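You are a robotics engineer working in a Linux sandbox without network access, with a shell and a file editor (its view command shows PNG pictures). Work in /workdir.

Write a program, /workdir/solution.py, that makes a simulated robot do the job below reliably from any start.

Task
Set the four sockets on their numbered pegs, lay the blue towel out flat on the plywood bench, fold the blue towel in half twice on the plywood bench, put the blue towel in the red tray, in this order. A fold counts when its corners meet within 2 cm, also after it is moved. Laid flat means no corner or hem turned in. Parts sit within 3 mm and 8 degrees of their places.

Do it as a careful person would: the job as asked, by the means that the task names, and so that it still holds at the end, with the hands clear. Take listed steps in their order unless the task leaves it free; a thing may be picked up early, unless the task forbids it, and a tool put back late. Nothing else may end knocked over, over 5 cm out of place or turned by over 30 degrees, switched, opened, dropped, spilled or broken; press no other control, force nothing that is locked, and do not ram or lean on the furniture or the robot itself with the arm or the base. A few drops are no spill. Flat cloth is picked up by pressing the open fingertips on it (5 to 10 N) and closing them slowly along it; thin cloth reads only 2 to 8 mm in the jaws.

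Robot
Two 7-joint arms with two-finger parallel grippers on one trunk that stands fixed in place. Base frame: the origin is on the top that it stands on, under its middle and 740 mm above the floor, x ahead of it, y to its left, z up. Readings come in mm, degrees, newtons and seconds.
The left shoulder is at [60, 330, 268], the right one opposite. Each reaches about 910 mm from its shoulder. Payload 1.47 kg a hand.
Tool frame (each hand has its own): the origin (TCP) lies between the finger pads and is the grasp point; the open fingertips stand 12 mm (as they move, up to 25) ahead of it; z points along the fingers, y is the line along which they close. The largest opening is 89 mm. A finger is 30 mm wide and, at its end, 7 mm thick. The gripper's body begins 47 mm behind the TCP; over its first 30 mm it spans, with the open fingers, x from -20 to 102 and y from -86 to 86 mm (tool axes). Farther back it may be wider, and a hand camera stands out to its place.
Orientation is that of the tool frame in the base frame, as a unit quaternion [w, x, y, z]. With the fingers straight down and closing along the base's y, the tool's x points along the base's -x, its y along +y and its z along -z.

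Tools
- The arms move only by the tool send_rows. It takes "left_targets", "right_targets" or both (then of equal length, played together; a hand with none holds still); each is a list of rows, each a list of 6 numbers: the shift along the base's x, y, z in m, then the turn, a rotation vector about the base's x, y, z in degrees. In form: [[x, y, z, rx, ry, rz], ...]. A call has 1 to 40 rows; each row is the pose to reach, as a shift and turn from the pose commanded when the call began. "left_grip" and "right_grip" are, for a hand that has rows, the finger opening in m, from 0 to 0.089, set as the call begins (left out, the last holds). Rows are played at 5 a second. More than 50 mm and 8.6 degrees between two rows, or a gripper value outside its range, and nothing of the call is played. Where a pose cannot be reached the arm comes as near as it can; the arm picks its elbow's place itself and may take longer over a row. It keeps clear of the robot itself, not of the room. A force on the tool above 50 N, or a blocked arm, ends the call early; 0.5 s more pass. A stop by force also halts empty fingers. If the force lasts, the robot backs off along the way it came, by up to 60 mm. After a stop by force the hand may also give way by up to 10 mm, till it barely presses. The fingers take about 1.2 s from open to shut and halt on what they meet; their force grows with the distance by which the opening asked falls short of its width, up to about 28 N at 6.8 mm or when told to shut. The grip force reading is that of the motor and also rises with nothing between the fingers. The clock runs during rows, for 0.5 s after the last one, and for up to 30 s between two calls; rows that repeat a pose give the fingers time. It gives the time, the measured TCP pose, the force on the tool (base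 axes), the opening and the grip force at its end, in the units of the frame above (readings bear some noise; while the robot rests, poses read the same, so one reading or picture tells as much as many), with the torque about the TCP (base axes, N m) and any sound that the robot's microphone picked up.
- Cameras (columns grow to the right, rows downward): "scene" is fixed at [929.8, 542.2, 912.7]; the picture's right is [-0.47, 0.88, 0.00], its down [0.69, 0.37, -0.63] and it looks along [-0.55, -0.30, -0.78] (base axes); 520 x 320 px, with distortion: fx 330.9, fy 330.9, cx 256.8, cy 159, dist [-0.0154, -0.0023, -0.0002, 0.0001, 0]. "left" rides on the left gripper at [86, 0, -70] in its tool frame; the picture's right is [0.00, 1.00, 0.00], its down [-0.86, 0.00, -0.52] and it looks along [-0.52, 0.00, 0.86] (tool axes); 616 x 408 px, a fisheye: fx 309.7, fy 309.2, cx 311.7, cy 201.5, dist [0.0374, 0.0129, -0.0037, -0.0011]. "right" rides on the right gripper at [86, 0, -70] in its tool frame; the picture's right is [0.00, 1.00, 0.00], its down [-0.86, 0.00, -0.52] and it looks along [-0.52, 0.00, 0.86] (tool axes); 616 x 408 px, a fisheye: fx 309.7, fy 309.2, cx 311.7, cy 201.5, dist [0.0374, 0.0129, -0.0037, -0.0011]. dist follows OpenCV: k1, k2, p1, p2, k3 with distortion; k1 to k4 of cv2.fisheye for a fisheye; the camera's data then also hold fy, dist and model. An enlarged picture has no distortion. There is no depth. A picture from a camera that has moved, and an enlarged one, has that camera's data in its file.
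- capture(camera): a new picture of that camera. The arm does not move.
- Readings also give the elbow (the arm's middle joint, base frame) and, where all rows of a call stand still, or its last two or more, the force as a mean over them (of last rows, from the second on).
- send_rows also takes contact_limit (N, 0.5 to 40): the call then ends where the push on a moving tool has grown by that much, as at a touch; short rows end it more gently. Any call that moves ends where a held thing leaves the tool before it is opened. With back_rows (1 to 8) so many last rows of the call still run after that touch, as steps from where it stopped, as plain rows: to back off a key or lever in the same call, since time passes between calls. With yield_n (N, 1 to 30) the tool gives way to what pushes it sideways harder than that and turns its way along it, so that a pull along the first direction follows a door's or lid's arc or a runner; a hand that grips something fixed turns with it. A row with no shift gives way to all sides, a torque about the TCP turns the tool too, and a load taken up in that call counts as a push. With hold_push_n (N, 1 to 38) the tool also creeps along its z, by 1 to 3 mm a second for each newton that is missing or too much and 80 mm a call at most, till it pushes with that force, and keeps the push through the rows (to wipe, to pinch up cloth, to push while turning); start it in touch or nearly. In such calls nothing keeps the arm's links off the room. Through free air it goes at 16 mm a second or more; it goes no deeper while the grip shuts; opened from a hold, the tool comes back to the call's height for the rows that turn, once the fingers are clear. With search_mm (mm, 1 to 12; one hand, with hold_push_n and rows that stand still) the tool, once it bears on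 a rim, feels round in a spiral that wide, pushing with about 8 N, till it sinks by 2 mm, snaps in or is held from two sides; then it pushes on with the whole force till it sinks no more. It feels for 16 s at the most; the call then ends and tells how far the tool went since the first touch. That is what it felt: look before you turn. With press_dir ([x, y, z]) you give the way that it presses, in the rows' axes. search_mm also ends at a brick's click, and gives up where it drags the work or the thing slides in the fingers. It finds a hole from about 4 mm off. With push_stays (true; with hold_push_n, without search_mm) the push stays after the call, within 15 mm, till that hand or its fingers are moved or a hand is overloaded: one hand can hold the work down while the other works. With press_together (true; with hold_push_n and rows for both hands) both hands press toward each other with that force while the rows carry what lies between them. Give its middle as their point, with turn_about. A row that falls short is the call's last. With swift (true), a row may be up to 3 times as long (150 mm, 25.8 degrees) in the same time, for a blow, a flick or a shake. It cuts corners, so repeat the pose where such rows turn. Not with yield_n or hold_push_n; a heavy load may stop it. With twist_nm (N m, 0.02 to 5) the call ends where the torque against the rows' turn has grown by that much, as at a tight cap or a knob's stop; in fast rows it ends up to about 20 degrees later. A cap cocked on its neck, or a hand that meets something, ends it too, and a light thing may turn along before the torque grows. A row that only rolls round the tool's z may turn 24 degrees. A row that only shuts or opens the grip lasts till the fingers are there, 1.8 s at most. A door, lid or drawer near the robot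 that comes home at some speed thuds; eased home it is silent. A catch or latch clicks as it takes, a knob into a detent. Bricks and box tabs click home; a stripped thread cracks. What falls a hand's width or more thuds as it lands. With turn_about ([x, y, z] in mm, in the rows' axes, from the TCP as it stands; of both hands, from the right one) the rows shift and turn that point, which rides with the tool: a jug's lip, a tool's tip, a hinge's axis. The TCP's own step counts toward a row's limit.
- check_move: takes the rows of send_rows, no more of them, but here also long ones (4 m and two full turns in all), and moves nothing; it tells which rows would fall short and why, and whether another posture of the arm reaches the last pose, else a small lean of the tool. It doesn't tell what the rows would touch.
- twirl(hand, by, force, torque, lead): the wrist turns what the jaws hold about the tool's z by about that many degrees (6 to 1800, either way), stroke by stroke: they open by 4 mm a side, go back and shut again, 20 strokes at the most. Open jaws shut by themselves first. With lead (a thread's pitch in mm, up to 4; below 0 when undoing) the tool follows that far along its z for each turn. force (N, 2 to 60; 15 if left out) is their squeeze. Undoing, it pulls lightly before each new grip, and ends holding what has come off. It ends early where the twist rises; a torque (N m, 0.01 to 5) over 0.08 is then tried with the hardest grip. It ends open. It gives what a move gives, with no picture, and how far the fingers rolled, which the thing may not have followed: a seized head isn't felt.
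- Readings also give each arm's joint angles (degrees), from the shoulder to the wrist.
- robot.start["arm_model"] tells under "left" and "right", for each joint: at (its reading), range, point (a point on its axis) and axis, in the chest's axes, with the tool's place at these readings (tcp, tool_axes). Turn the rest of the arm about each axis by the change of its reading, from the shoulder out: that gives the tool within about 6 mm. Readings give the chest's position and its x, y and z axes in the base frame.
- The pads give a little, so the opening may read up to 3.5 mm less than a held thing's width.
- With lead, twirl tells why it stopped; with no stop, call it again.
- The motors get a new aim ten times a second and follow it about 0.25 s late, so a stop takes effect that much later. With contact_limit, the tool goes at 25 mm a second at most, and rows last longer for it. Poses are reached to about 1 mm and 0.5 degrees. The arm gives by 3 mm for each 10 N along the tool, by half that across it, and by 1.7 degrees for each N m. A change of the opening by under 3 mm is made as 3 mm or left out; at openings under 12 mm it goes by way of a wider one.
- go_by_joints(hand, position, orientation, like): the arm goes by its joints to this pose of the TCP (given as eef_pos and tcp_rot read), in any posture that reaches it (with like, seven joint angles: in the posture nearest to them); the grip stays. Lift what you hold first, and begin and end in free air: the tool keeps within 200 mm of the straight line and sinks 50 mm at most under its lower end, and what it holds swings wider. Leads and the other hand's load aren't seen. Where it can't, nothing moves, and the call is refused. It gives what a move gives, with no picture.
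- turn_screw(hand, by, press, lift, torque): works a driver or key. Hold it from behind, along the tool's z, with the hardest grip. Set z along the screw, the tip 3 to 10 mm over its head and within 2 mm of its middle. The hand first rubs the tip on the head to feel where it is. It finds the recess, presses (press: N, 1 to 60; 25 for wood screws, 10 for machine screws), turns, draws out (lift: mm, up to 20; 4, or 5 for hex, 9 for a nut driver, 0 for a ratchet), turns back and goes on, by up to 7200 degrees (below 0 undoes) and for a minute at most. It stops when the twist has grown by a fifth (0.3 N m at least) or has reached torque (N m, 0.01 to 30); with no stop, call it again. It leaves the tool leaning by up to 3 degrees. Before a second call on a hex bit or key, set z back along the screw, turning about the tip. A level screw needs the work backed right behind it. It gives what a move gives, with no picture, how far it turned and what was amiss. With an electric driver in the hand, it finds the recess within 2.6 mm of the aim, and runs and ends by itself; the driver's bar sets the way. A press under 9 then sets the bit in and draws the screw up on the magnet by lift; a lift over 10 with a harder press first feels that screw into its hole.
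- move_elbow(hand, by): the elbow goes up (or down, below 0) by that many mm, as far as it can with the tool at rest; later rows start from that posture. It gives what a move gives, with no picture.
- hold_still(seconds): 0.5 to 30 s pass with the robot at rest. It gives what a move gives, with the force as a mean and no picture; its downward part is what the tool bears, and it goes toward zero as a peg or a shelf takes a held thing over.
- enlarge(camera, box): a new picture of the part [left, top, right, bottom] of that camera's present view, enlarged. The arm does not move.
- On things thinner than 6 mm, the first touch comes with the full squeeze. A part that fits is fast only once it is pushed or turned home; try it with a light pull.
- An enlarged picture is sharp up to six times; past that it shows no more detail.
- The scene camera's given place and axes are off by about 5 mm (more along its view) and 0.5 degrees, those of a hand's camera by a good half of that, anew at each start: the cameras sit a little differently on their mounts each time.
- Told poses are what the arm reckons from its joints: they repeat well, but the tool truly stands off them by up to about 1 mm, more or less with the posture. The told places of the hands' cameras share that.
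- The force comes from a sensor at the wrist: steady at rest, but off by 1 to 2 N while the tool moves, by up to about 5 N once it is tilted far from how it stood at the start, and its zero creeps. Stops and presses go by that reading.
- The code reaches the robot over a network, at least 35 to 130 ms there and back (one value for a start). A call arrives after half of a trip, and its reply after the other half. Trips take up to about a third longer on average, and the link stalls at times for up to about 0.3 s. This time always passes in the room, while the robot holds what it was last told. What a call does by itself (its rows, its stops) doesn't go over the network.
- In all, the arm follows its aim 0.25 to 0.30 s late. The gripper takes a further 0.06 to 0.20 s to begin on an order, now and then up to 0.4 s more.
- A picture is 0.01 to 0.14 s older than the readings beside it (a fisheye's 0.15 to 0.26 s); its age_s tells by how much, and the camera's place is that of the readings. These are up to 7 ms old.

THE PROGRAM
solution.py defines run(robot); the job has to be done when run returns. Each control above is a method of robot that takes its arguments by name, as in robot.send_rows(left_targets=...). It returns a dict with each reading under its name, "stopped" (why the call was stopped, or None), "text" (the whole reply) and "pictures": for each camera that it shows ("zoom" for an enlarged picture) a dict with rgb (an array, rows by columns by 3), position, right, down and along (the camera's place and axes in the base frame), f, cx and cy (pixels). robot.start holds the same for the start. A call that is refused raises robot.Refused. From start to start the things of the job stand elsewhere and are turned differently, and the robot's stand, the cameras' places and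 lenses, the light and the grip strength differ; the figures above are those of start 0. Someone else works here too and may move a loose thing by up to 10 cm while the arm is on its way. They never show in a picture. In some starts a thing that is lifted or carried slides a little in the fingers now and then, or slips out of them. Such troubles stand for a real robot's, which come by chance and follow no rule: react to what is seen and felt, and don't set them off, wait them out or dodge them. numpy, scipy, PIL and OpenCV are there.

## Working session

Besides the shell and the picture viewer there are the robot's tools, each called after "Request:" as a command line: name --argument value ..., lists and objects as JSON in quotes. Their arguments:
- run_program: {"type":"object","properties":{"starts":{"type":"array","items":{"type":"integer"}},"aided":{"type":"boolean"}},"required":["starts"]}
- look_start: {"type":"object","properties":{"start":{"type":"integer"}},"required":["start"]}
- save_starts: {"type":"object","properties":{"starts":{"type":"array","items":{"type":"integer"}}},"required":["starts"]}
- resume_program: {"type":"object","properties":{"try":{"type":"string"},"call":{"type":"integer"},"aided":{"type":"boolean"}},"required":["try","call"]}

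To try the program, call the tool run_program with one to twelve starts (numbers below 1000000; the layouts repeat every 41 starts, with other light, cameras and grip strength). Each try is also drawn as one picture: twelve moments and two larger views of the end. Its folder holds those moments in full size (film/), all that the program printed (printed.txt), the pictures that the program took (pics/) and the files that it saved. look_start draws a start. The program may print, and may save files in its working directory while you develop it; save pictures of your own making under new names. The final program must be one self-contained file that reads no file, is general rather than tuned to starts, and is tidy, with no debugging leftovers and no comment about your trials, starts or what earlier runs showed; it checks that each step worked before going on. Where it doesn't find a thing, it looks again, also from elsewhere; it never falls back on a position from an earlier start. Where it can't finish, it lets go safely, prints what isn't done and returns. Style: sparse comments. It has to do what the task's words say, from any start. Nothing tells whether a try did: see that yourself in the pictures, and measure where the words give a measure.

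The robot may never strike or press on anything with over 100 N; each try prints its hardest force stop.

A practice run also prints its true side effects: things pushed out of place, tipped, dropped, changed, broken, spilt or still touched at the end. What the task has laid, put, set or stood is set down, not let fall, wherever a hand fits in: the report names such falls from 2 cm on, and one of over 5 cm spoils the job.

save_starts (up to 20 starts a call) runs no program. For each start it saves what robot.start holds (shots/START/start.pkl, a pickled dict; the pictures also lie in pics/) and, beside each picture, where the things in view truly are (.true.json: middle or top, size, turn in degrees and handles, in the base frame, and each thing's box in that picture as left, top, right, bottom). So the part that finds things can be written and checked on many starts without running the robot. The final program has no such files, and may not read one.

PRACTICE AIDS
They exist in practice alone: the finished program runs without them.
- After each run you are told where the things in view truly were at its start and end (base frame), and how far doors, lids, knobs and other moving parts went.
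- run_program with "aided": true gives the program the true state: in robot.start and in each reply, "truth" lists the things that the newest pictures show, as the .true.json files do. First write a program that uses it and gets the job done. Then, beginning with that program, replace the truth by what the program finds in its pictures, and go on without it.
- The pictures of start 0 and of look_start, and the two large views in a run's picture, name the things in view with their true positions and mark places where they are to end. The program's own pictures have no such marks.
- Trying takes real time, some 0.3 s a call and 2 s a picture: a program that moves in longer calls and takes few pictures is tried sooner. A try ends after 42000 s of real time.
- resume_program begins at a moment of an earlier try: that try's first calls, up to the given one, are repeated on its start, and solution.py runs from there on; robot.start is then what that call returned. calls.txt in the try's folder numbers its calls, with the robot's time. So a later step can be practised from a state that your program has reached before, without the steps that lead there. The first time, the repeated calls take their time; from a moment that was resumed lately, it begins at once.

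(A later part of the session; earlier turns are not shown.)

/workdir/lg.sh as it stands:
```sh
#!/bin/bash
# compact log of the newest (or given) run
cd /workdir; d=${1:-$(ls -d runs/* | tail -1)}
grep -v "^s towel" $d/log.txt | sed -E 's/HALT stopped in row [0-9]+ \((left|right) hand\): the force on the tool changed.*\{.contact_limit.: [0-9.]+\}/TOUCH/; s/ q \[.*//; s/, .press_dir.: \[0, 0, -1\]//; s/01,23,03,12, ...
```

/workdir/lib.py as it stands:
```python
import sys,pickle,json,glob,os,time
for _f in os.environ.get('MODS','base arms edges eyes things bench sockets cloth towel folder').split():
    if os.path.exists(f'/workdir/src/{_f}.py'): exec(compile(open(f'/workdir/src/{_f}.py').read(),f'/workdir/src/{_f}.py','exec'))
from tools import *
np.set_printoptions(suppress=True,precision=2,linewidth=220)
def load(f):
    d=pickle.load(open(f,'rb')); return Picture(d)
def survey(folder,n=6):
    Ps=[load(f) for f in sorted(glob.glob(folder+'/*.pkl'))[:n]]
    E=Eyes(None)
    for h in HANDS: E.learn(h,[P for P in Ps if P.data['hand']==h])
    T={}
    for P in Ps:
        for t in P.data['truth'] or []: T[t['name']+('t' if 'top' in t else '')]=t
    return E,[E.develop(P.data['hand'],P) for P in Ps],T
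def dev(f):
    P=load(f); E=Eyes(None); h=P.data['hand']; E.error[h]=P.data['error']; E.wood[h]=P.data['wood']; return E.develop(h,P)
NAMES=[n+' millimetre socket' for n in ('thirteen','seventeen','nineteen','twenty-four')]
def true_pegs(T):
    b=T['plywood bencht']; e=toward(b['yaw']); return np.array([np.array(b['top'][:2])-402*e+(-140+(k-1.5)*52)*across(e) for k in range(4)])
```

View /workdir/tmp/m.png

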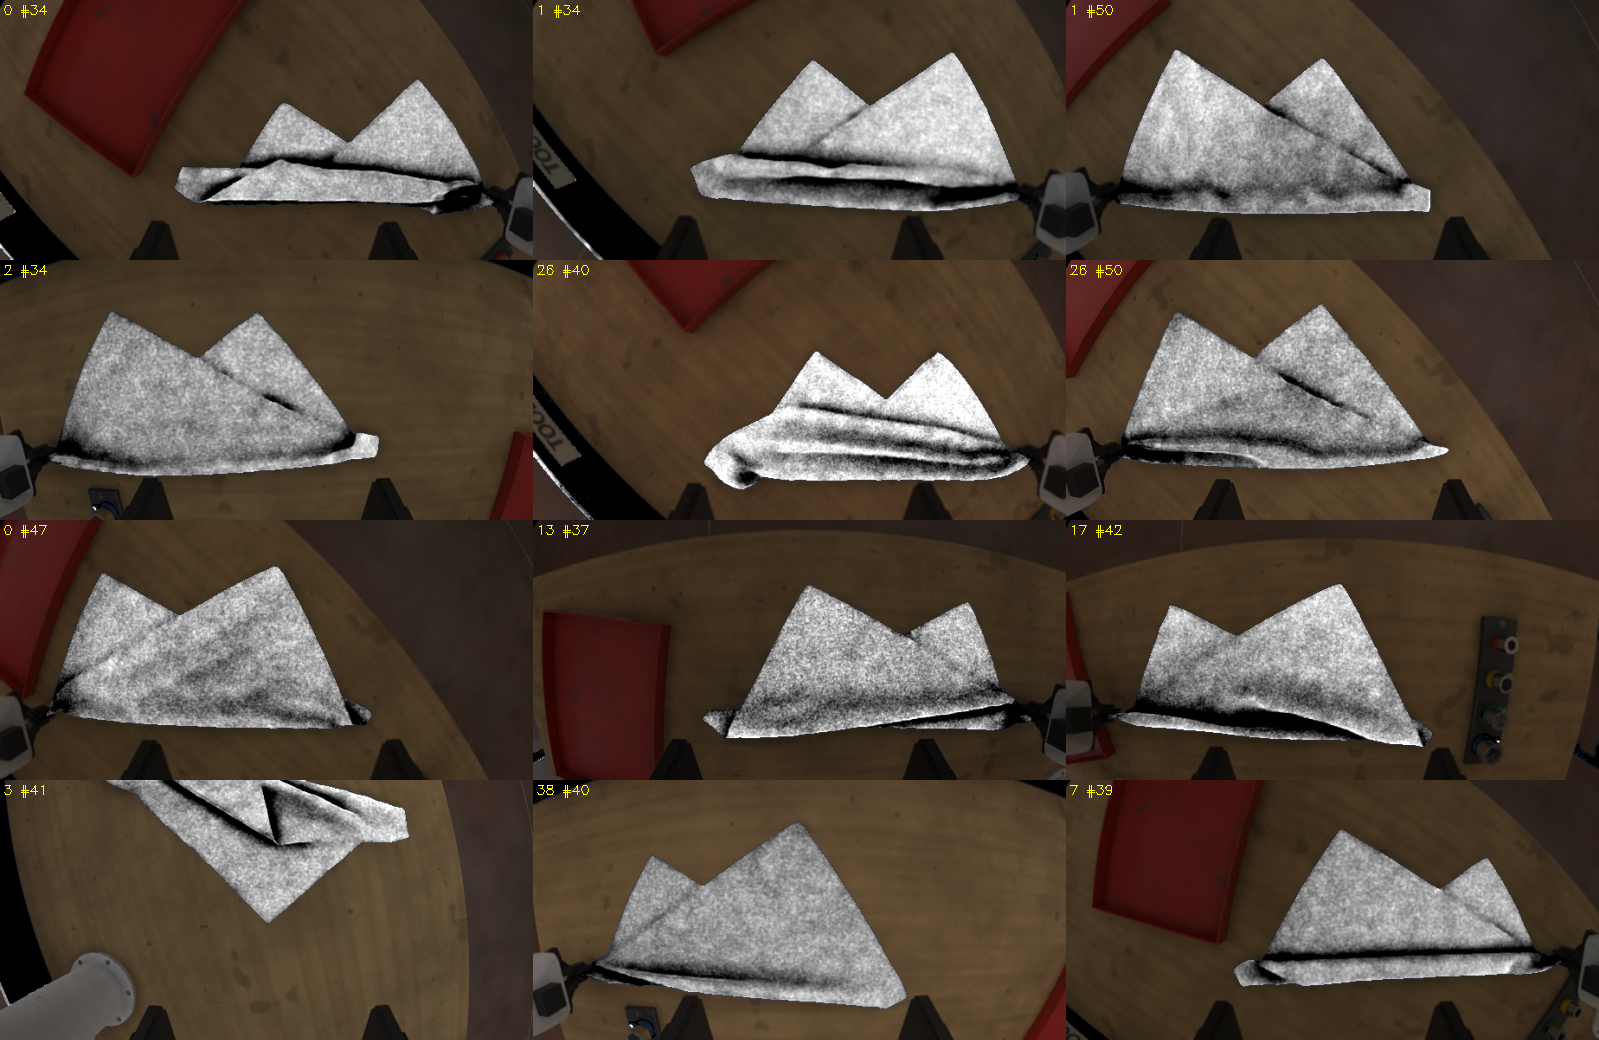

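```bash
cd /workdir && H=290 python3 looks.py 4 087_3:43,46,49 087_13:39,42,45,48 087_17:44 087_21:51 087_38:42 087_7:41,42; for s in 3 13 17 21 38 7 0; do grep -A1 "LOOK Sheet(area 9" runs/087_start$s/log.txt | grep " T " | sed -E 's/01,23,03,12,02,13://'; done
```

```text
 T [[409, 330, 3], [57, 52, 1], [230, -186, 3], [576, 98, 1]] 0.97 12.0  [449, 448, 286, 294, 546, 521]
 T [[412, 312, 2], [138, -49, 1], [342, -214, 2], [636, 127, 1]] 0.96 15.0  [453, 450, 291, 262, 531, 528]
 T [[408, 348, 1], [68, 50, 1], [264, -159, 4], [593, 153, 1]] 0.97 14.0  [452, 453, 269, 287, 527, 535]
 T [[482, -170, 1], [418, 273, 1], [123, 238, 1], [202, -206, 1]] 0.98 16.0  [448, 451, 282, 297, 543, 525]
 T [[492, -230, 1], [496, 225, 2], [200, 232, 1], [211, -223, 1]] 1.0 13.0  [455, 455, 281, 296, 547, 531]
 T [[474, -216, 5], [500, 221, 1], [206, 239, 1], [206, -216, 1]] 0.95 20.0  [438, 455, 268, 295, 528, 527]
 T [[466, -226, 1], [461, 225, 1], [178, 229, 1], [177, -225, 1]] 0.99 13.0  [451, 454, 289, 283, 538, 532]
 T [[142, -248, 1], [222, 198, 1], [489, 164, 1], [433, -282, 1]] 0.97 23.0  [453, 450, 293, 269, 539, 524]
 T [[454, 217, 11], [496, -219, 8], [208, -265, 4], [174, 186, 1]] 0.96 19.0  [438, 452, 282, 292, 541, 517]
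 T [[583, 76, 1], [621, -370, 4], [327, -401, 1], [315, 55, 1]] 0.96 26.0  [448, 456, 269, 296, 541, 524]
 T [[591, 55, 3], [315, 405, 2], [83, 250, 2], [358, -104, 1]] 0.96 15.0  [446, 448, 282, 279, 544, 511]
 T [[591, 55, 3], [315, 405, 2], [83, 250, 2], [358, -104, 1]] 0.96 15.0  [446, 448, 282, 279, 544, 511]
 T [[630, 115, 1], [355, -232, -14], [122, -71, 1], [397, 287, 1]] 0.98 7.0  [443, 451, 290, 284, 541, 521]
```

View /workdir/tmp/m.png

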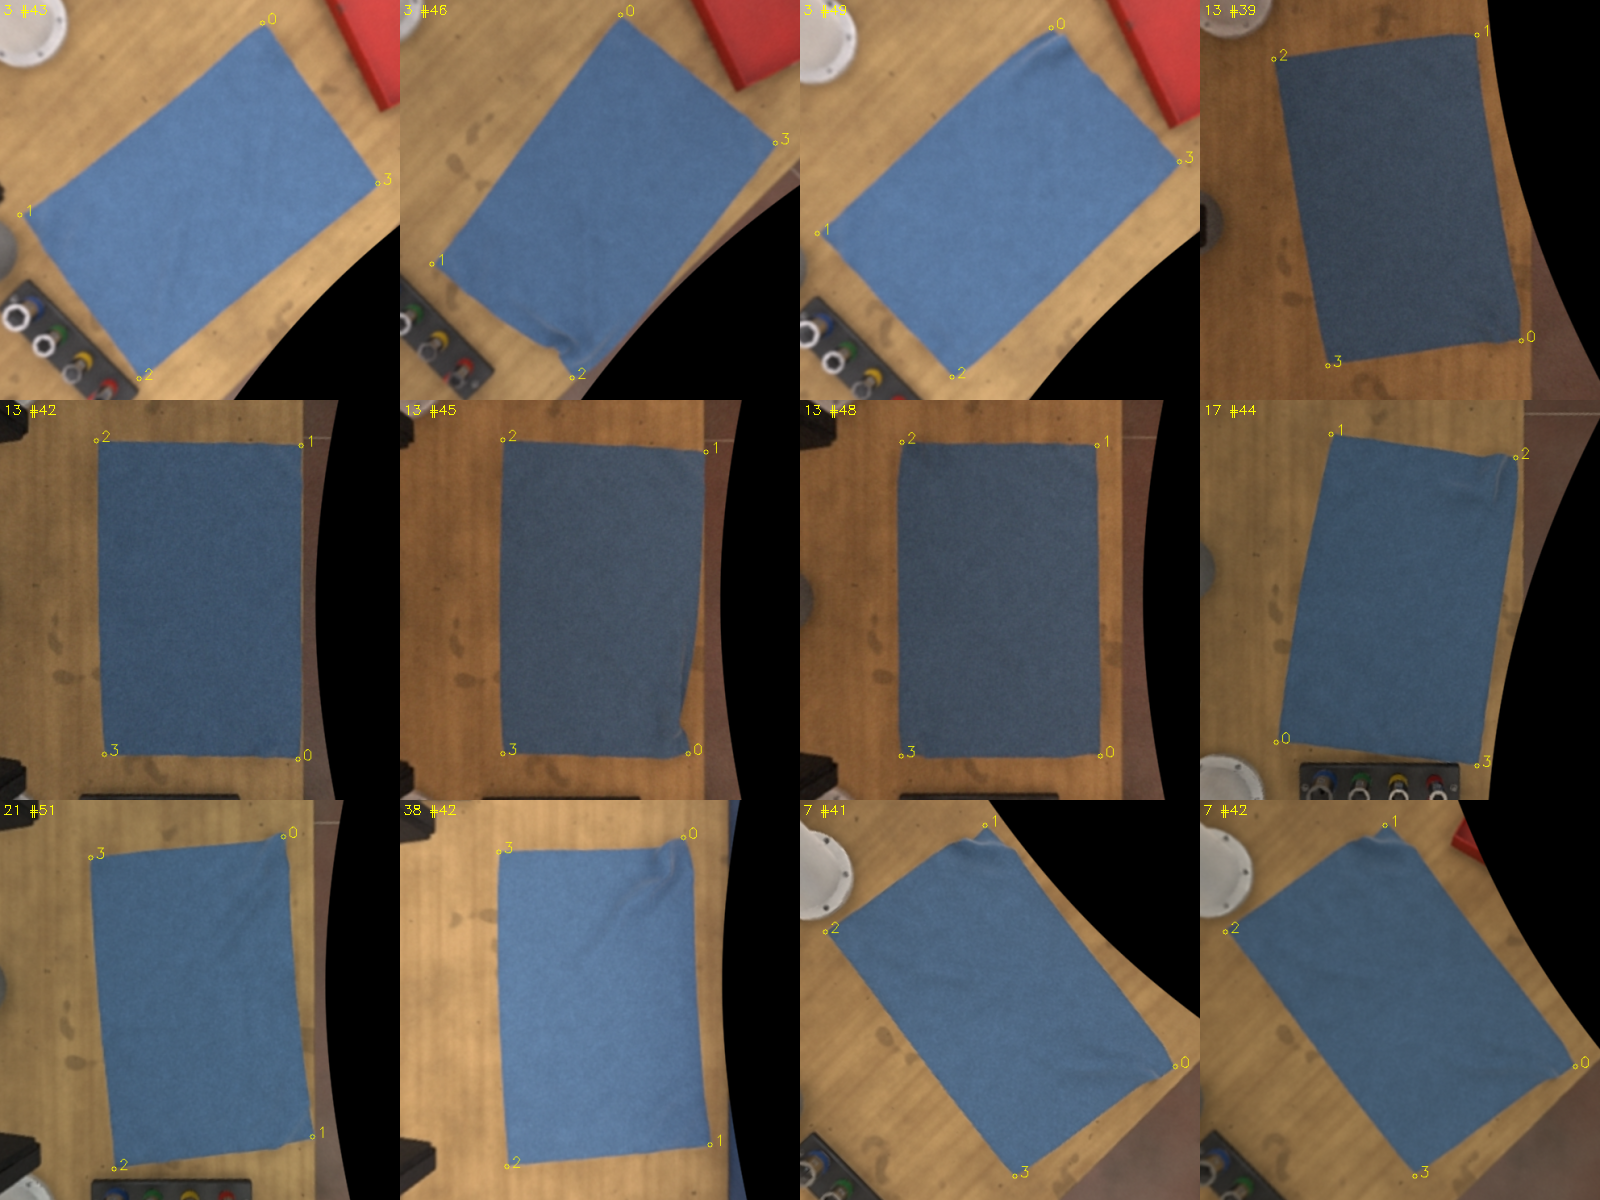

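```bash
cd /workdir && for s in 3 13 17 21 38 7; do echo == $s; G="HANG|TROUBLE|take |lay " TAIL=14 W=200 ./lg.sh runs/087_start$s; done
```

```text
== 3
[274.6 #40 cpu0.4] lay -> ([420. 300.], 100, [1. 0.2])
[295.4 #42 cpu0.2] take -> {right: ([314.8 165.4 24. 118. -0. 0. ], Spot)}
 HANG T [[375, 576, 331], [299, 147, 285], [358, 95, 76], [369, 533, 52]] 0.13 340.0 [438, 439, 282, 223, 545, 456]
[314.1 #42 cpu0.5] lay -> ([280. 160.], 40, [-0.6 0.8])
[363.0 #45 cpu0.5] take -> {left: ([536.4 102.4 24. -97.6 -0. -0. ], Spot), right: ([ 237.7 -143.7 24. -7. 0. -0. ], Spot)}
 HANG T [[546, 165, 70], [235, -149, 44], [231, -169, 291], [559, 101, 289]] 0.14 320.0 [443, 425, 229, 248, 510, 477]
[379.9 #45 cpu0.4] lay -> ([440. -20.], 50, [ 0.8 -0.6])
[431.0 #48 cpu0.8] take -> {left: ([420.7 267.8 24. 7.1 0. 0. ], Spot), right: ([183.7 -46.7 24. 95.6 -0. 0. ], Spot)}
 HANG T [[427, 278, 286], [162, -49, 285], [176, -102, 79], [427, 261, 45]] 0.15 319.0 [421, 443, 242, 213, 500, 473]
[447.6 #48 cpu0.3] lay -> ([280. 160.], 40, [-0.6 0.8])
[499.9 #51 cpu0.6] take -> {left: ([552.6 151.4 24. -91.4 -0. -0. ], Spot), right: ([ 269.4 -117.4 24. -4.7 0. -0. ], Spot)}
 HANG T [[553, 193, 76], [231, -123, 76], [264, -119, 292], [571, 150, 287]] 0.2 322.0 [451, 408, 216, 219, 477, 484]
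[516.3 #51 cpu0.4] lay -> ([440. -20.], 50, [ 0.8 -0.6])
TROUBLE end late
== 13
[281.3 #38 cpu0.4] lay -> ([400. 40.], 100, [1. 0.2])
[322.5 #41 cpu0.8] take -> {right: ([ 449.7 -139.9 24. 48.7 0. 0. ], Spot), left: ([388.9 240.3 24. -40.9 0. -0. ], Spot)}
 HANG T [[464, -166, 294], [398, 253, 281], [346, 276, 65], [435, -165, 64]] 0.17 318.0 [424, 450, 232, 223, 512, 472]
[340.5 #41 cpu0.4] lay -> ([440. 0.], 90, [ 1. -0.])
[375.4 #44 cpu0.8] take -> {right: ([ 464.7 -196.8 24. 41.6 0. 0. ], Spot), left: ([467.9 195.3 24. -45.1 0. -0. ], Spot)}
 HANG T [[452, -218, 280], [476, 205, 280], [416, 219, 64], [455, -227, 79]] 0.18 317.0 [424, 448, 201, 225, 489, 477]
[391.8 #44 cpu0.3] lay -> ([440. 0.], 90, [ 1. -0.])
[431.3 #47 cpu0.7] take -> {left: ([237.8 208.6 27.9 42.4 -17.7 -16.2], Spot), right: ([ 233.8 -182.2 26.5 -44.3 -8.6 8.4], Spot)}
 HANG T [[251, -229, 65], [251, 218, 43], [236, 210, 279], [236, -203, 278]] 0.14 314.0 [448, 413, 215, 237, 489, 482]
[447.5 #47 cpu0.3] lay -> ([220. 0.], 90, [-1. 0.])
[483.6 #50 cpu0.4] take -> {left: ([194.5 2.8 24. -0.6 0. -0. ], Spot), right: ([442.5 1.5 24. -0.6 0. -0. ], Spot)}
 HANG T [[463, -6, 29], [459, 0, 30], [172, 8, 31], [177, 7, 33]] 0.04 258.0 [7, 5, 286, 287, 291, 282]
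[497.8 #50 cpu0.4] lay -> ([220. -80.], 140, [-0.6 -0.8])
TROUBLE end late
== 17
[305.1 #43 cpu0.2] take -> {right: ([400.8 -67.9 24. 72. 0. 0. ], Spot)}
 HANG T [[425, -101, 73], [265, 305, 101], [258, 319, 336], [425, -84, 308]] 0.19 356.0 [437, 437, 236, 236, 523, 469]
[321.3 #43 cpu0.4] lay -> ([420. -40.], 80, [ 1. -0.2])
[360.4 #46 cpu0.6] take -> {right: ([ 409.6 -246.3 26.5 39.4 9.3 7.6], Spot), left: ([461.3 135.5 24. -43.8 0. -0. ], Spot)}
[366.1 #46] TROUBLE in spread: the towel slipped
[413.3 #49 cpu0.4] lay -> ([260. 40.], 90, [-1. 0.])
[433.2 #51 cpu0.2] take -> {left: ([390.1 128.3 24. -70.1 0. -0. ], Spot)}
[441.0 #51] TROUBLE in take_peak: the towel slipped
[441.0 #51] TROUBLE in gather: the towel slipped
[490.5 #54 cpu0.5] lay -> ([260. 40.], 90, [-1. 0.])
[515.2 #56 cpu0.2] take -> {left: ([399. 116.8 24. -78.2 0. -0. ], Spot)}
[522.9 #56] TROUBLE in take_peak: the towel slipped
[522.9 #56] TROUBLE in gather: the towel slipped
TROUBLE end late
== 21
[265.8 #37] TROUBLE in gather: the corner does not lie open
[318.6 #40 cpu0.4] lay -> ([260. 80.], 90, [-1. 0.])
[343.4 #42 cpu0.2] take -> {right: ([351.1 3.6 24. 81.6 0. 0. ], Spot)}
 HANG T [[255, 358, 356], [372, -15, 283], [323, -37, 106], [334, 178, 157]] 0.15 358.0 [398, 221, 280, 185, 472, 234]
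[349.8 #42] TROUBLE in take_peak: there is no room for the towel
[349.8 #42] TROUBLE in gather: there is no room for the towel
[413.5 #48 cpu0.3] lay -> ([260. 80.], 90, [-1. 0.])
[443.7 #50 cpu0.2] take -> {right: ([414.8 -1.5 24. 84.1 0. 0. ], Spot)}
 HANG T [[257, 338, 358], [430, -6, 288], [369, -88, 80], [262, 342, 74]] 0.16 358.0 [391, 443, 284, 232, 521, 442]
[460.3 #50 cpu0.4] lay -> ([440. 0.], 90, [ 1. -0.])
[516.2 #53 cpu0.7] take -> {right: ([ 464.2 -196.6 24. 56.3 0. 0. ], Spot), left: ([430.8 188. 24. -34.5 0. -0. ], Spot)}
 HANG T [[415, 200, 304], [485, -211, 293], [401, -247, 73], [416, 180, 39]] 0.15 324.0 [417, 429, 266, 238, 503, 471]
[533.0 #53 cpu0.4] lay -> ([440. 0.], 90, [ 1. -0.])
TROUBLE end late
== 38
[292.6 #41 cpu0.4] lay -> ([ 560. -140.], 90, [ 1. -0.])
[331.7 #44 cpu0.8] take -> {left: ([346.9 24.4 24. 43.3 0. 0. ], Spot), right: ([ 355.2 -365.3 24. -39.7 0. -0. ], Spot)}
[336.6 #44] TROUBLE in spread: the towel slipped
[408.2 #53 cpu0.4] lay -> ([340. 0.], 90, [-1. 0.])
[431.7 #55 cpu0.2] take -> {right: ([490.9 -86. 24. 73.7 0. 0. ], Spot)}
 HANG T [[453, 105, 174], [472, -132, 83], [502, -101, 286], [327, 245, 285]] 0.21 320.0 [255, 388, 219, 208, 240, 452]
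[437.7 #55] TROUBLE in take_peak: there is no room for the towel
[437.7 #55] TROUBLE in gather: there is no room for the towel
[485.8 #58 cpu0.4] lay -> ([340. 0.], 90, [-1. 0.])
[509.3 #60 cpu0.2] take -> {right: ([486.5 -80. 24. 72.6 0. 0. ], Spot)}
 HANG T [[437, 93, 154], [465, -134, 78], [499, -117, 281], [318, 264, 293]] 0.17 314.0 [241, 422, 250, 207, 253, 476]
[514.0 #60] TROUBLE in take_peak: there is no room for the towel
[514.0 #60] TROUBLE in gather: there is no room for the towel
TROUBLE end late
== 7
[204.8 #29 cpu0.7] take -> {left: ([367.6 139.1 24. -34.8 0. -0. ], Spot)}
[303.3 #38 cpu0.4] lay -> ([300. 120.], 80, [-1. 0.2])
[329.4 #40 cpu0.2] take -> {left: ([471. 181.4 24. -91.7 -0. -0. ], Spot)}
 HANG T [[249, -158, 333], [483, 187, 284], [453, 255, 72], [277, -151, 99]] 0.19 348.0 [420, 443, 236, 225, 529, 437]
[347.4 #40 cpu0.3] lay -> ([420. 200.], 130, [0.8 0.6])
[366.2 #41] TROUBLE in take: the towel is out of reach
[366.2 #41] TROUBLE in spread: the towel is out of reach
[397.6 #44 cpu0.5] take -> {right: ([549.4 68.4 24. 73.6 0. 0. ], Spot), left: ([365.6 330. 24. 37.5 0. 0. ], Spot)}
[405.0 #44] TROUBLE in spread: the towel slipped
[507.5 #52 cpu0.3] lay -> ([280. 140.], 80, [-1. 0.2])
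[516.7 #53] TROUBLE in take_peak: the corner does not lie open
[516.7 #53] TROUBLE in gather: the corner does not lie open
TROUBLE end late
```

```bash
cd /workdir && cat src/base.py src/arms.py
```

```text
import contextlib
import copy
import itertools
import math

import cv2
import numpy as np
from scipy import ndimage, optimize, spatial
from scipy.spatial.transform import Rotation

HANDS = ("left", "right")
OPEN = 89.0
UP = np.array([0.0, 0.0, 1.0])


class Trouble(Exception):
    pass


def other(hand):
    return "right" if hand == "left" else "left"


def wrap(angle, period=360.0):
    return (angle + period / 2) % period - period / 2


def unit(v):
    v = np.asarray(v, float)
    return v / max(np.linalg.norm(v), 1e-9)


def heading(v):
    return math.degrees(math.atan2(v[1], v[0]))


def toward(angle):
    return np.array([math.cos(math.radians(angle)), math.sin(math.radians(angle))])


def at(xy, z):
    return np.array([xy[0], xy[1], z], float)


def dist(a, b):
    return float(np.linalg.norm(np.asarray(a, float) - np.asarray(b, float)))


def across(v):
    return np.array([-v[1], v[0]])


def pose(xy, z, yaw, lean=(0.0, 0.0)):
    """Position, heading of the camera side, and the level direction (degrees long) in which the fingers swing."""
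    return np.array([xy[0], xy[1], z, yaw, lean[0], lean[1]], float)


def swing(lean):
    return Rotation.from_rotvec([lean[1], -lean[0], 0.0], degrees=True)


def tool_rot(p):
    return swing(p[4:]) * Rotation.from_euler("ZX", [p[3], 180.0], degrees=True)


def pose_of(pos, rot, near_yaw):
    fingers = rot.apply(UP)
    lean = unit(fingers[:2]) * math.degrees(math.acos(np.clip(-fingers[2], -1, 1)))
    yaw = heading((swing(lean).inv() * rot).apply([1, 0, 0]))
    return pose(pos, pos[2], near_yaw + wrap(yaw - near_yaw), lean)


def pitched(xy, z, yaw, pitch):
    return pose(xy, z, yaw, pitch * toward(yaw))


def raised(p, by):
    return p + [0, 0, by, 0, 0, 0]


class Picture:
    def __init__(self, data):
        self.data = data
        self.rgb = np.ascontiguousarray(data["rgb"]).astype(np.uint8)
        self.pos = np.array(data["position"], float)
        self.axes = np.array([data["right"], data["down"], data["along"]], float)
        self.f = np.array([data["f"], data.get("fy", data["f"])], float)
        self.c = np.array([data["cx"], data["cy"]], float)
        self.model = data.get("model")
        self.k = np.array(data.get("dist", np.zeros(5)), float)
        self.h, self.w = self.rgb.shape[:2]

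    def project(self, points):
        q = (np.asarray(points, float) - self.pos) @ self.axes.T
        k = self.k
        if self.model == "fisheye":
            r = np.maximum(np.hypot(q[..., 0], q[..., 1]), 1e-9)
            t = np.arctan2(r, q[..., 2])
            t2 = t * t
            bent = t * (1 + t2 * (k[0] + t2 * (k[1] + t2 * (k[2] + t2 * k[3]))))
            uv = q[..., :2] * (np.where(t < 1.4, bent, 9.0) / r)[..., None]
        else:
            uv = q[..., :2] / np.maximum(q[..., 2:], 1e-3)
            r2 = np.minimum((uv ** 2).sum(-1, keepdims=True), 2.0)
            uv = uv * (1 + r2 * (k[0] + r2 * k[1]))
        return uv * self.f + self.c

    def rays(self, pixels):
        uv = (np.asarray(pixels, float) - self.c) / self.f
        bent = np.maximum(np.linalg.norm(uv, axis=-1, keepdims=True), 1e-9)
        k, t = self.k, bent
        for _ in range(8):
            t2 = t * t
            if self.model == "fisheye":
                t = bent / (1 + t2 * (k[0] + t2 * (k[1] + t2 * (k[2] + t2 * k[3]))))
            else:
                t = bent / (1 + t2 * (k[0] + t2 * k[1]))
        if self.model != "fisheye":
            t = np.arctan(t)
        return np.concatenate([uv / bent * np.sin(t), np.cos(t)], -1) @ self.axes

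    def on_plane(self, pixels, z):
        d = self.rays(pixels)
        return self.pos + d * ((z - self.pos[2]) / np.minimum(d[..., 2:], -1e-3))

    def shows(self, points, margin=0):
        uv = self.project(points)
        return ((uv >= margin) & (uv <= np.array([self.w, self.h]) - 1 - margin)).all(-1)

    def sample(self, points, image):
        uv = self.project(points).astype(np.float32)
        return cv2.remap(image, uv[..., 0], uv[..., 1], cv2.INTER_LINEAR)

    def placed(self, pos, axes):
        twin = copy.copy(self)
        twin.pos, twin.axes = pos, axes
        return twin

    def nudged(self, error):
        """Corrected by a shift along the camera's own axes and a roll."""
        turn = Rotation.from_rotvec(error[3] * self.axes[2], degrees=True)
        return self.placed(self.pos + error[:3] @ self.axes, turn.apply(self.axes))


class Grid:
    """A raster on the bench: columns along x, rows along y."""

    def __init__(self, centre, half, step):
        self.step = step
        self.shape = tuple(int(2 * h / step) + 1 for h in np.broadcast_to(half, 2)[::-1])
        self.origin = np.asarray(centre[:2], float) - (np.array(self.shape[::-1]) - 1) * step / 2

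    def points(self, z=0.0):
        v, u = np.indices(self.shape)
        return np.dstack([self.origin[0] + u * self.step, self.origin[1] + v * self.step, np.full(self.shape, z)])

    def xy(self, cells):
        return self.origin + np.asarray(cells, float) * self.step

    def cells(self, xy):
        return (np.asarray(xy, float)[..., :2] - self.origin) / self.step
def fingertip(opening):
    return 25 - 13 * (opening / OPEN) ** 2.6


def hand_points(opening):
    """The hand's outside, in tool axes."""
    steps = ((0, 0), (7, 0), (7, 9), (13, 19), (13, 32), (23, 42), (38, 58))
    fingers = [(x, side * (opening / 2 + out), fingertip(opening) - back)
               for x in np.linspace(-15, 15, 5) for out, back in steps for side in (1, -1)]
    blocks = (((-20, 20), (-45, -15, 15, 45), (-47,)), ((-38, 38), (-45, -15, 15, 45), (-70, -100, -150, -210)),
              ((-72,), (-25, 0, 25), (-85, -105, -125)), ((55, 75, 102), (-18, 0, 18), (-52, -85)))
    return np.array(fingers + [p for block in blocks for p in itertools.product(*block)], float)


def hand_gap(a, b):
    if dist(a[:3], b[:3]) > 480:
        return math.inf
    return spatial.distance.cdist(*(p[:3] + tool_rot(p).apply(hand_points(40)) for p in (a, b))).min()


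def turn_rate(a, b):
    """By how much the tool would turn from a to b at its highest rate on the way."""
    rots = [tool_rot(p) for p in np.linspace(a, b, 13)]
    return 12 * math.degrees(max((r * s.inv()).magnitude() for r, s in zip(rots, rots[1:])))


class Arms:
    """Both arms in absolute terms. Yaw is not wrapped, so that it follows the last joint."""

    def __init__(self, robot):
        self.robot = robot
        self.now = {}
        self.aim = {}
        self.moving = False
        self.note(robot.start)
        model = robot.start["arm_model"]
        self.shoulder = {h: np.array(model[h]["point"][0]) + robot.start["chest position"] for h in HANDS}
        for hand in HANDS:
            sign = -np.sign(model[hand]["axis"][0][2])
            self.aim[hand] = pose(self.pos(hand), 0, self.azimuth(hand, self.pos(hand)) + sign * self.joints(hand)[6])
            self.settle(hand)

    def note(self, reply):
        self.now.update({k: v for k, v in reply.items() if k != "pictures"})
        return reply

    def pos(self, hand):
        return np.array(self.now[hand + "_eef_pos"], float)

    def rot(self, hand):
        w, x, y, z = self.now[hand + "_tcp_rot"]
        return Rotation.from_quat([x, y, z, w])

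    def force(self, hand):
        return np.array(self.now[hand + "_wrist_force"], float)

    def width(self, hand):
        return float(self.now[hand + "_grip_width"])

    def joints(self, hand):
        return np.array(self.now[hand + "_joint angles"], float)

    def outward(self, hand, xy):
        return unit(np.asarray(xy[:2]) - self.shoulder[hand][:2])

    def azimuth(self, hand, xy):
        return heading(self.outward(hand, xy))

    def radius(self, hand, xy):
        return dist(xy[:2], self.shoulder[hand][:2])

    def wrist(self, hand, p):
        """Where the wrist comes to stand, from the shoulder."""
        return p[:3] + swing(p[4:]).apply(at(-76 * self.outward(hand, p), 247)) - self.shoulder[hand]

    def stretch(self, hand, p):
        wrist = self.wrist(hand, p)
        if wrist[2] < 0 and math.hypot(*wrist[:2]) < 300:
            wrist[2] = 0
        return float(np.linalg.norm(wrist))

    def strain(self, hand, p):
        """How awkward a pose is for the arm."""
        twist, stretch = abs(p[3] - self.azimuth(hand, p)), self.stretch(hand, p)
        apart = min(self.radius(other(hand), p[:3] + swing(p[4:]).apply(UP * back)) for back in (80, 247))
        if twist > 155 or not 130 < stretch < 665 or apart < 228 or abs(heading(self.wrist(hand, p))) > 135:
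            return math.inf
        return ((twist / 100) ** 2 + (max(0, 190 - stretch) / 25) ** 2 + (max(0, stretch - 570) / 40) ** 2
                + (max(0, 280 - apart) / 30) ** 2 + math.hypot(*p[4:]) / 30)

    def reaching(self, hand, xy, z, yaw=None):
        """Fingers as nearly down as the arm's length allows."""
        yaw = self.aim[hand][3] if yaw is None else yaw
        out = self.outward(hand, xy)
        sense = 1 if self.stretch(hand, pose(xy, z, yaw)) > 400 else -1
        for lean in range(0, 64, 3):
            p = pose(xy, z, yaw, sense * lean * out)
            if 190 < self.stretch(hand, p) < 620:
                break
        return p

    def settle(self, hand):
        """Take the measured pose as the commanded one."""
        self.aim[hand] = pose_of(self.pos(hand), self.rot(hand), self.aim[hand][3])

    def easy_yaw(self, hand, xy, yaw, period=360.0):
        """The equivalent of yaw that keeps the last joint nearest its middle."""
        middle = self.azimuth(hand, xy)
        return middle + wrap(yaw - middle, period)

    def here(self, hand, xy=None, z=None, yaw=None, lean=None):
        now = self.aim[hand]
        return pose(now if xy is None else xy, now[2] if z is None else z,
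                    now[3] if yaw is None else yaw, now[4:] if lean is None else lean)

    def rows(self, hand, poses):
        start = self.aim[hand]
        back = tool_rot(start).inv()
        return [[float(v) for v in np.r_[(p[:3] - start[:3]) / 1000, (tool_rot(p) * back).as_rotvec(degrees=True)]]
                for p in poses]

    def send(self, tracks, grips=None, **options):
        """One call; tracks maps a hand to its poses, row by row. Tells whether it was cut short."""
        for hand, poses in tracks.items():
            options[hand + "_targets"] = self.rows(hand, poses)
        for hand, opening in (grips or {}).items():
            options[hand + "_grip"] = float(np.clip(opening, 0, OPEN)) / 1000
        reply = self.note(self.robot.send_rows(**options))
        self.moving = True
        halt = reply["stopped"] or next((key for key in reply if "out of reach" in key), None)
        for hand, poses in tracks.items():
            self.aim[hand] = np.array(poses[-1], float)
            if halt or "hold_push_n" in options:
                self.settle(hand)
        return halt

    def tracks(self, ways, speed):
        """Rows through the way points of each hand, leg by leg in step."""
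        here = {h: self.aim[h] for h in ways}
        tracks = {h: [] for h in ways}
        for leg in range(len(next(iter(ways.values())))):
            count = 0
            for h in ways:
                step = ways[h][leg] - here[h]
                sinking = step[2] < 0 and ways[h][leg][2] < 130
                count = max(count, math.ceil(np.linalg.norm(step[:3]) / min(speed / 5, 48) - 0.01),
                            math.ceil(-step[2] / 18 - 0.01) * sinking,
                            math.ceil(turn_rate(here[h], ways[h][leg]) / 8.3 - 0.01))
            for h in ways:
                tracks[h] += list(np.linspace(here[h], ways[h][leg], count + 1)[1:])
                here[h] = ways[h][leg]
        return {h: t or [ways[h][-1]] for h, t in tracks.items()}

    def way(self, hand, goal, z, start=None):
        """Up to height z, round the arm's own foot, and down."""
        start = self.aim[hand] if start is None else start
        a, b = raised(start, max(0, z - start[2])), raised(goal, max(0, z - goal[2]))
        points, first, last = [a], self.azimuth(hand, a), self.azimuth(hand, b)
        nearest = min(self.radius(hand, p) for p in np.linspace(a, b, 11))
        if nearest < 220 and abs(last - first) > 30:
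            for share in np.linspace(0, 1, 2 + int(abs(last - first) / 30))[1:-1]:
                radius = max(230, (1 - share) * self.radius(hand, a) + share * self.radius(hand, b))
                xy = self.shoulder[hand][:2] + radius * toward(first + share * (last - first))
                points.append(np.r_[xy, (a + share * (b - a))[2:]])
        return points + [b, goal]

    def withdraw(self, hand, z):
        """Up to height z; where that is barred, back along the fingers or away from the robot."""
        for _ in range(4):
            p = self.aim[hand]
            if p[2] > z - 3 or not self.attempt({hand: [self.here(hand, z=z)]}):
                return
            p = self.aim[hand]
            for way in (swing(p[4:]).apply(UP), at(unit(p[:2]), 1), at(self.outward(hand, p), 1),
                        at(self.outward(other(hand), p), 0.3)):
                steps = [p + np.r_[d * way, 0, 0, 0] for d in (10, 20, 30)]
                if self.possible({hand: steps}) and not self.attempt({hand: steps[-1:]}):
                    break

    def astray(self, hand):
        """Whether the upper arm has rolled so far that rows may soon lead nowhere."""
        return abs(self.joints(hand)[2]) > 65

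    def unwind(self, hand, goal, like):
        self.withdraw(hand, 220)
        x, y, z, w = tool_rot(goal).as_quat()
        try:
            self.note(self.robot.go_by_joints(hand=hand, position=goal[:3].tolist(), orientation=[w, x, y, z], like=like))
        except self.robot.Refused:
            return
        self.aim[hand], self.moving = goal, True
        self.settle(hand)

    def clashes(self, tracks):
        """Whether these rows bring one hand against the other."""
        least = min(12, hand_gap(*self.aim.values()) - 2)
        return any(hand_gap(*row) < least for row in zip(*(tracks.get(h, itertools.repeat(self.aim[h])) for h in HANDS)))

    def possible(self, ways):
        if self.clashes(self.tracks(ways, 240)):
            return False
        here = {h: self.aim[h] for h in ways}
        tracks = {h: [] for h in ways}
        for leg in zip(*ways.values()):
            if all(np.allclose(p, here[h]) for h, p in zip(ways, leg)):
                continue
            count = 1 + int(max(np.abs(p - here[h])[3:].sum() for h, p in zip(ways, leg)) / 60)
            for h, p in zip(ways, leg):
                tracks[h] += list(np.linspace(here[h], p, count + 1)[1:])
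                here[h] = p
        if not any(tracks.values()):
            return True
        picks = np.unique(np.linspace(0, max(map(len, tracks.values())) - 1, 40).round().astype(int))
        try:
            reply = self.robot.check_move(**{h + "_targets": self.rows(h, np.array(t)[picks]) for h, t in tracks.items()})
        except self.robot.Refused:
            return False
        return not any("fall short" in key for key in reply)

    def attempt(self, ways, speed=240.0, grips=None, **options):
        tracks = self.tracks(ways, speed)
        if self.clashes(tracks):
            return "the hands would touch"
        while True:
            total = len(next(iter(tracks.values())))
            count = 1
            while count < min(40, total) and all(
                    np.abs(t[count][3:] - self.aim[h][3:]).sum() < 170 for h, t in tracks.items()):
                count += 1
            halt = self.send({h: t[:count] for h, t in tracks.items()}, grips, **options)
            if halt or count == total:
                return halt
            tracks, grips = {h: t[count:] for h, t in tracks.items()}, None

    def follow(self, ways, **options):
        halt = self.attempt(ways, **options)
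        if halt:
            raise Trouble("a move was cut short: " + halt)

    def move(self, hand, *way, grip=None, **options):
        self.follow({hand: list(way)}, grips=None if grip is None else {hand: grip}, **options)

    def grip(self, hands, opening, rows=1, **options):
        hands = [hands] if isinstance(hands, str) else hands
        self.send({h: [self.aim[h]] * rows for h in hands}, {h: opening for h in hands}, **options)
        if opening == 0 and min(self.now[h + "_grip_force"] for h in hands) < 18:
            self.wait(0.5)

    def wait(self, seconds):
        self.note(self.robot.hold_still(seconds=seconds))
        self.moving = False
```

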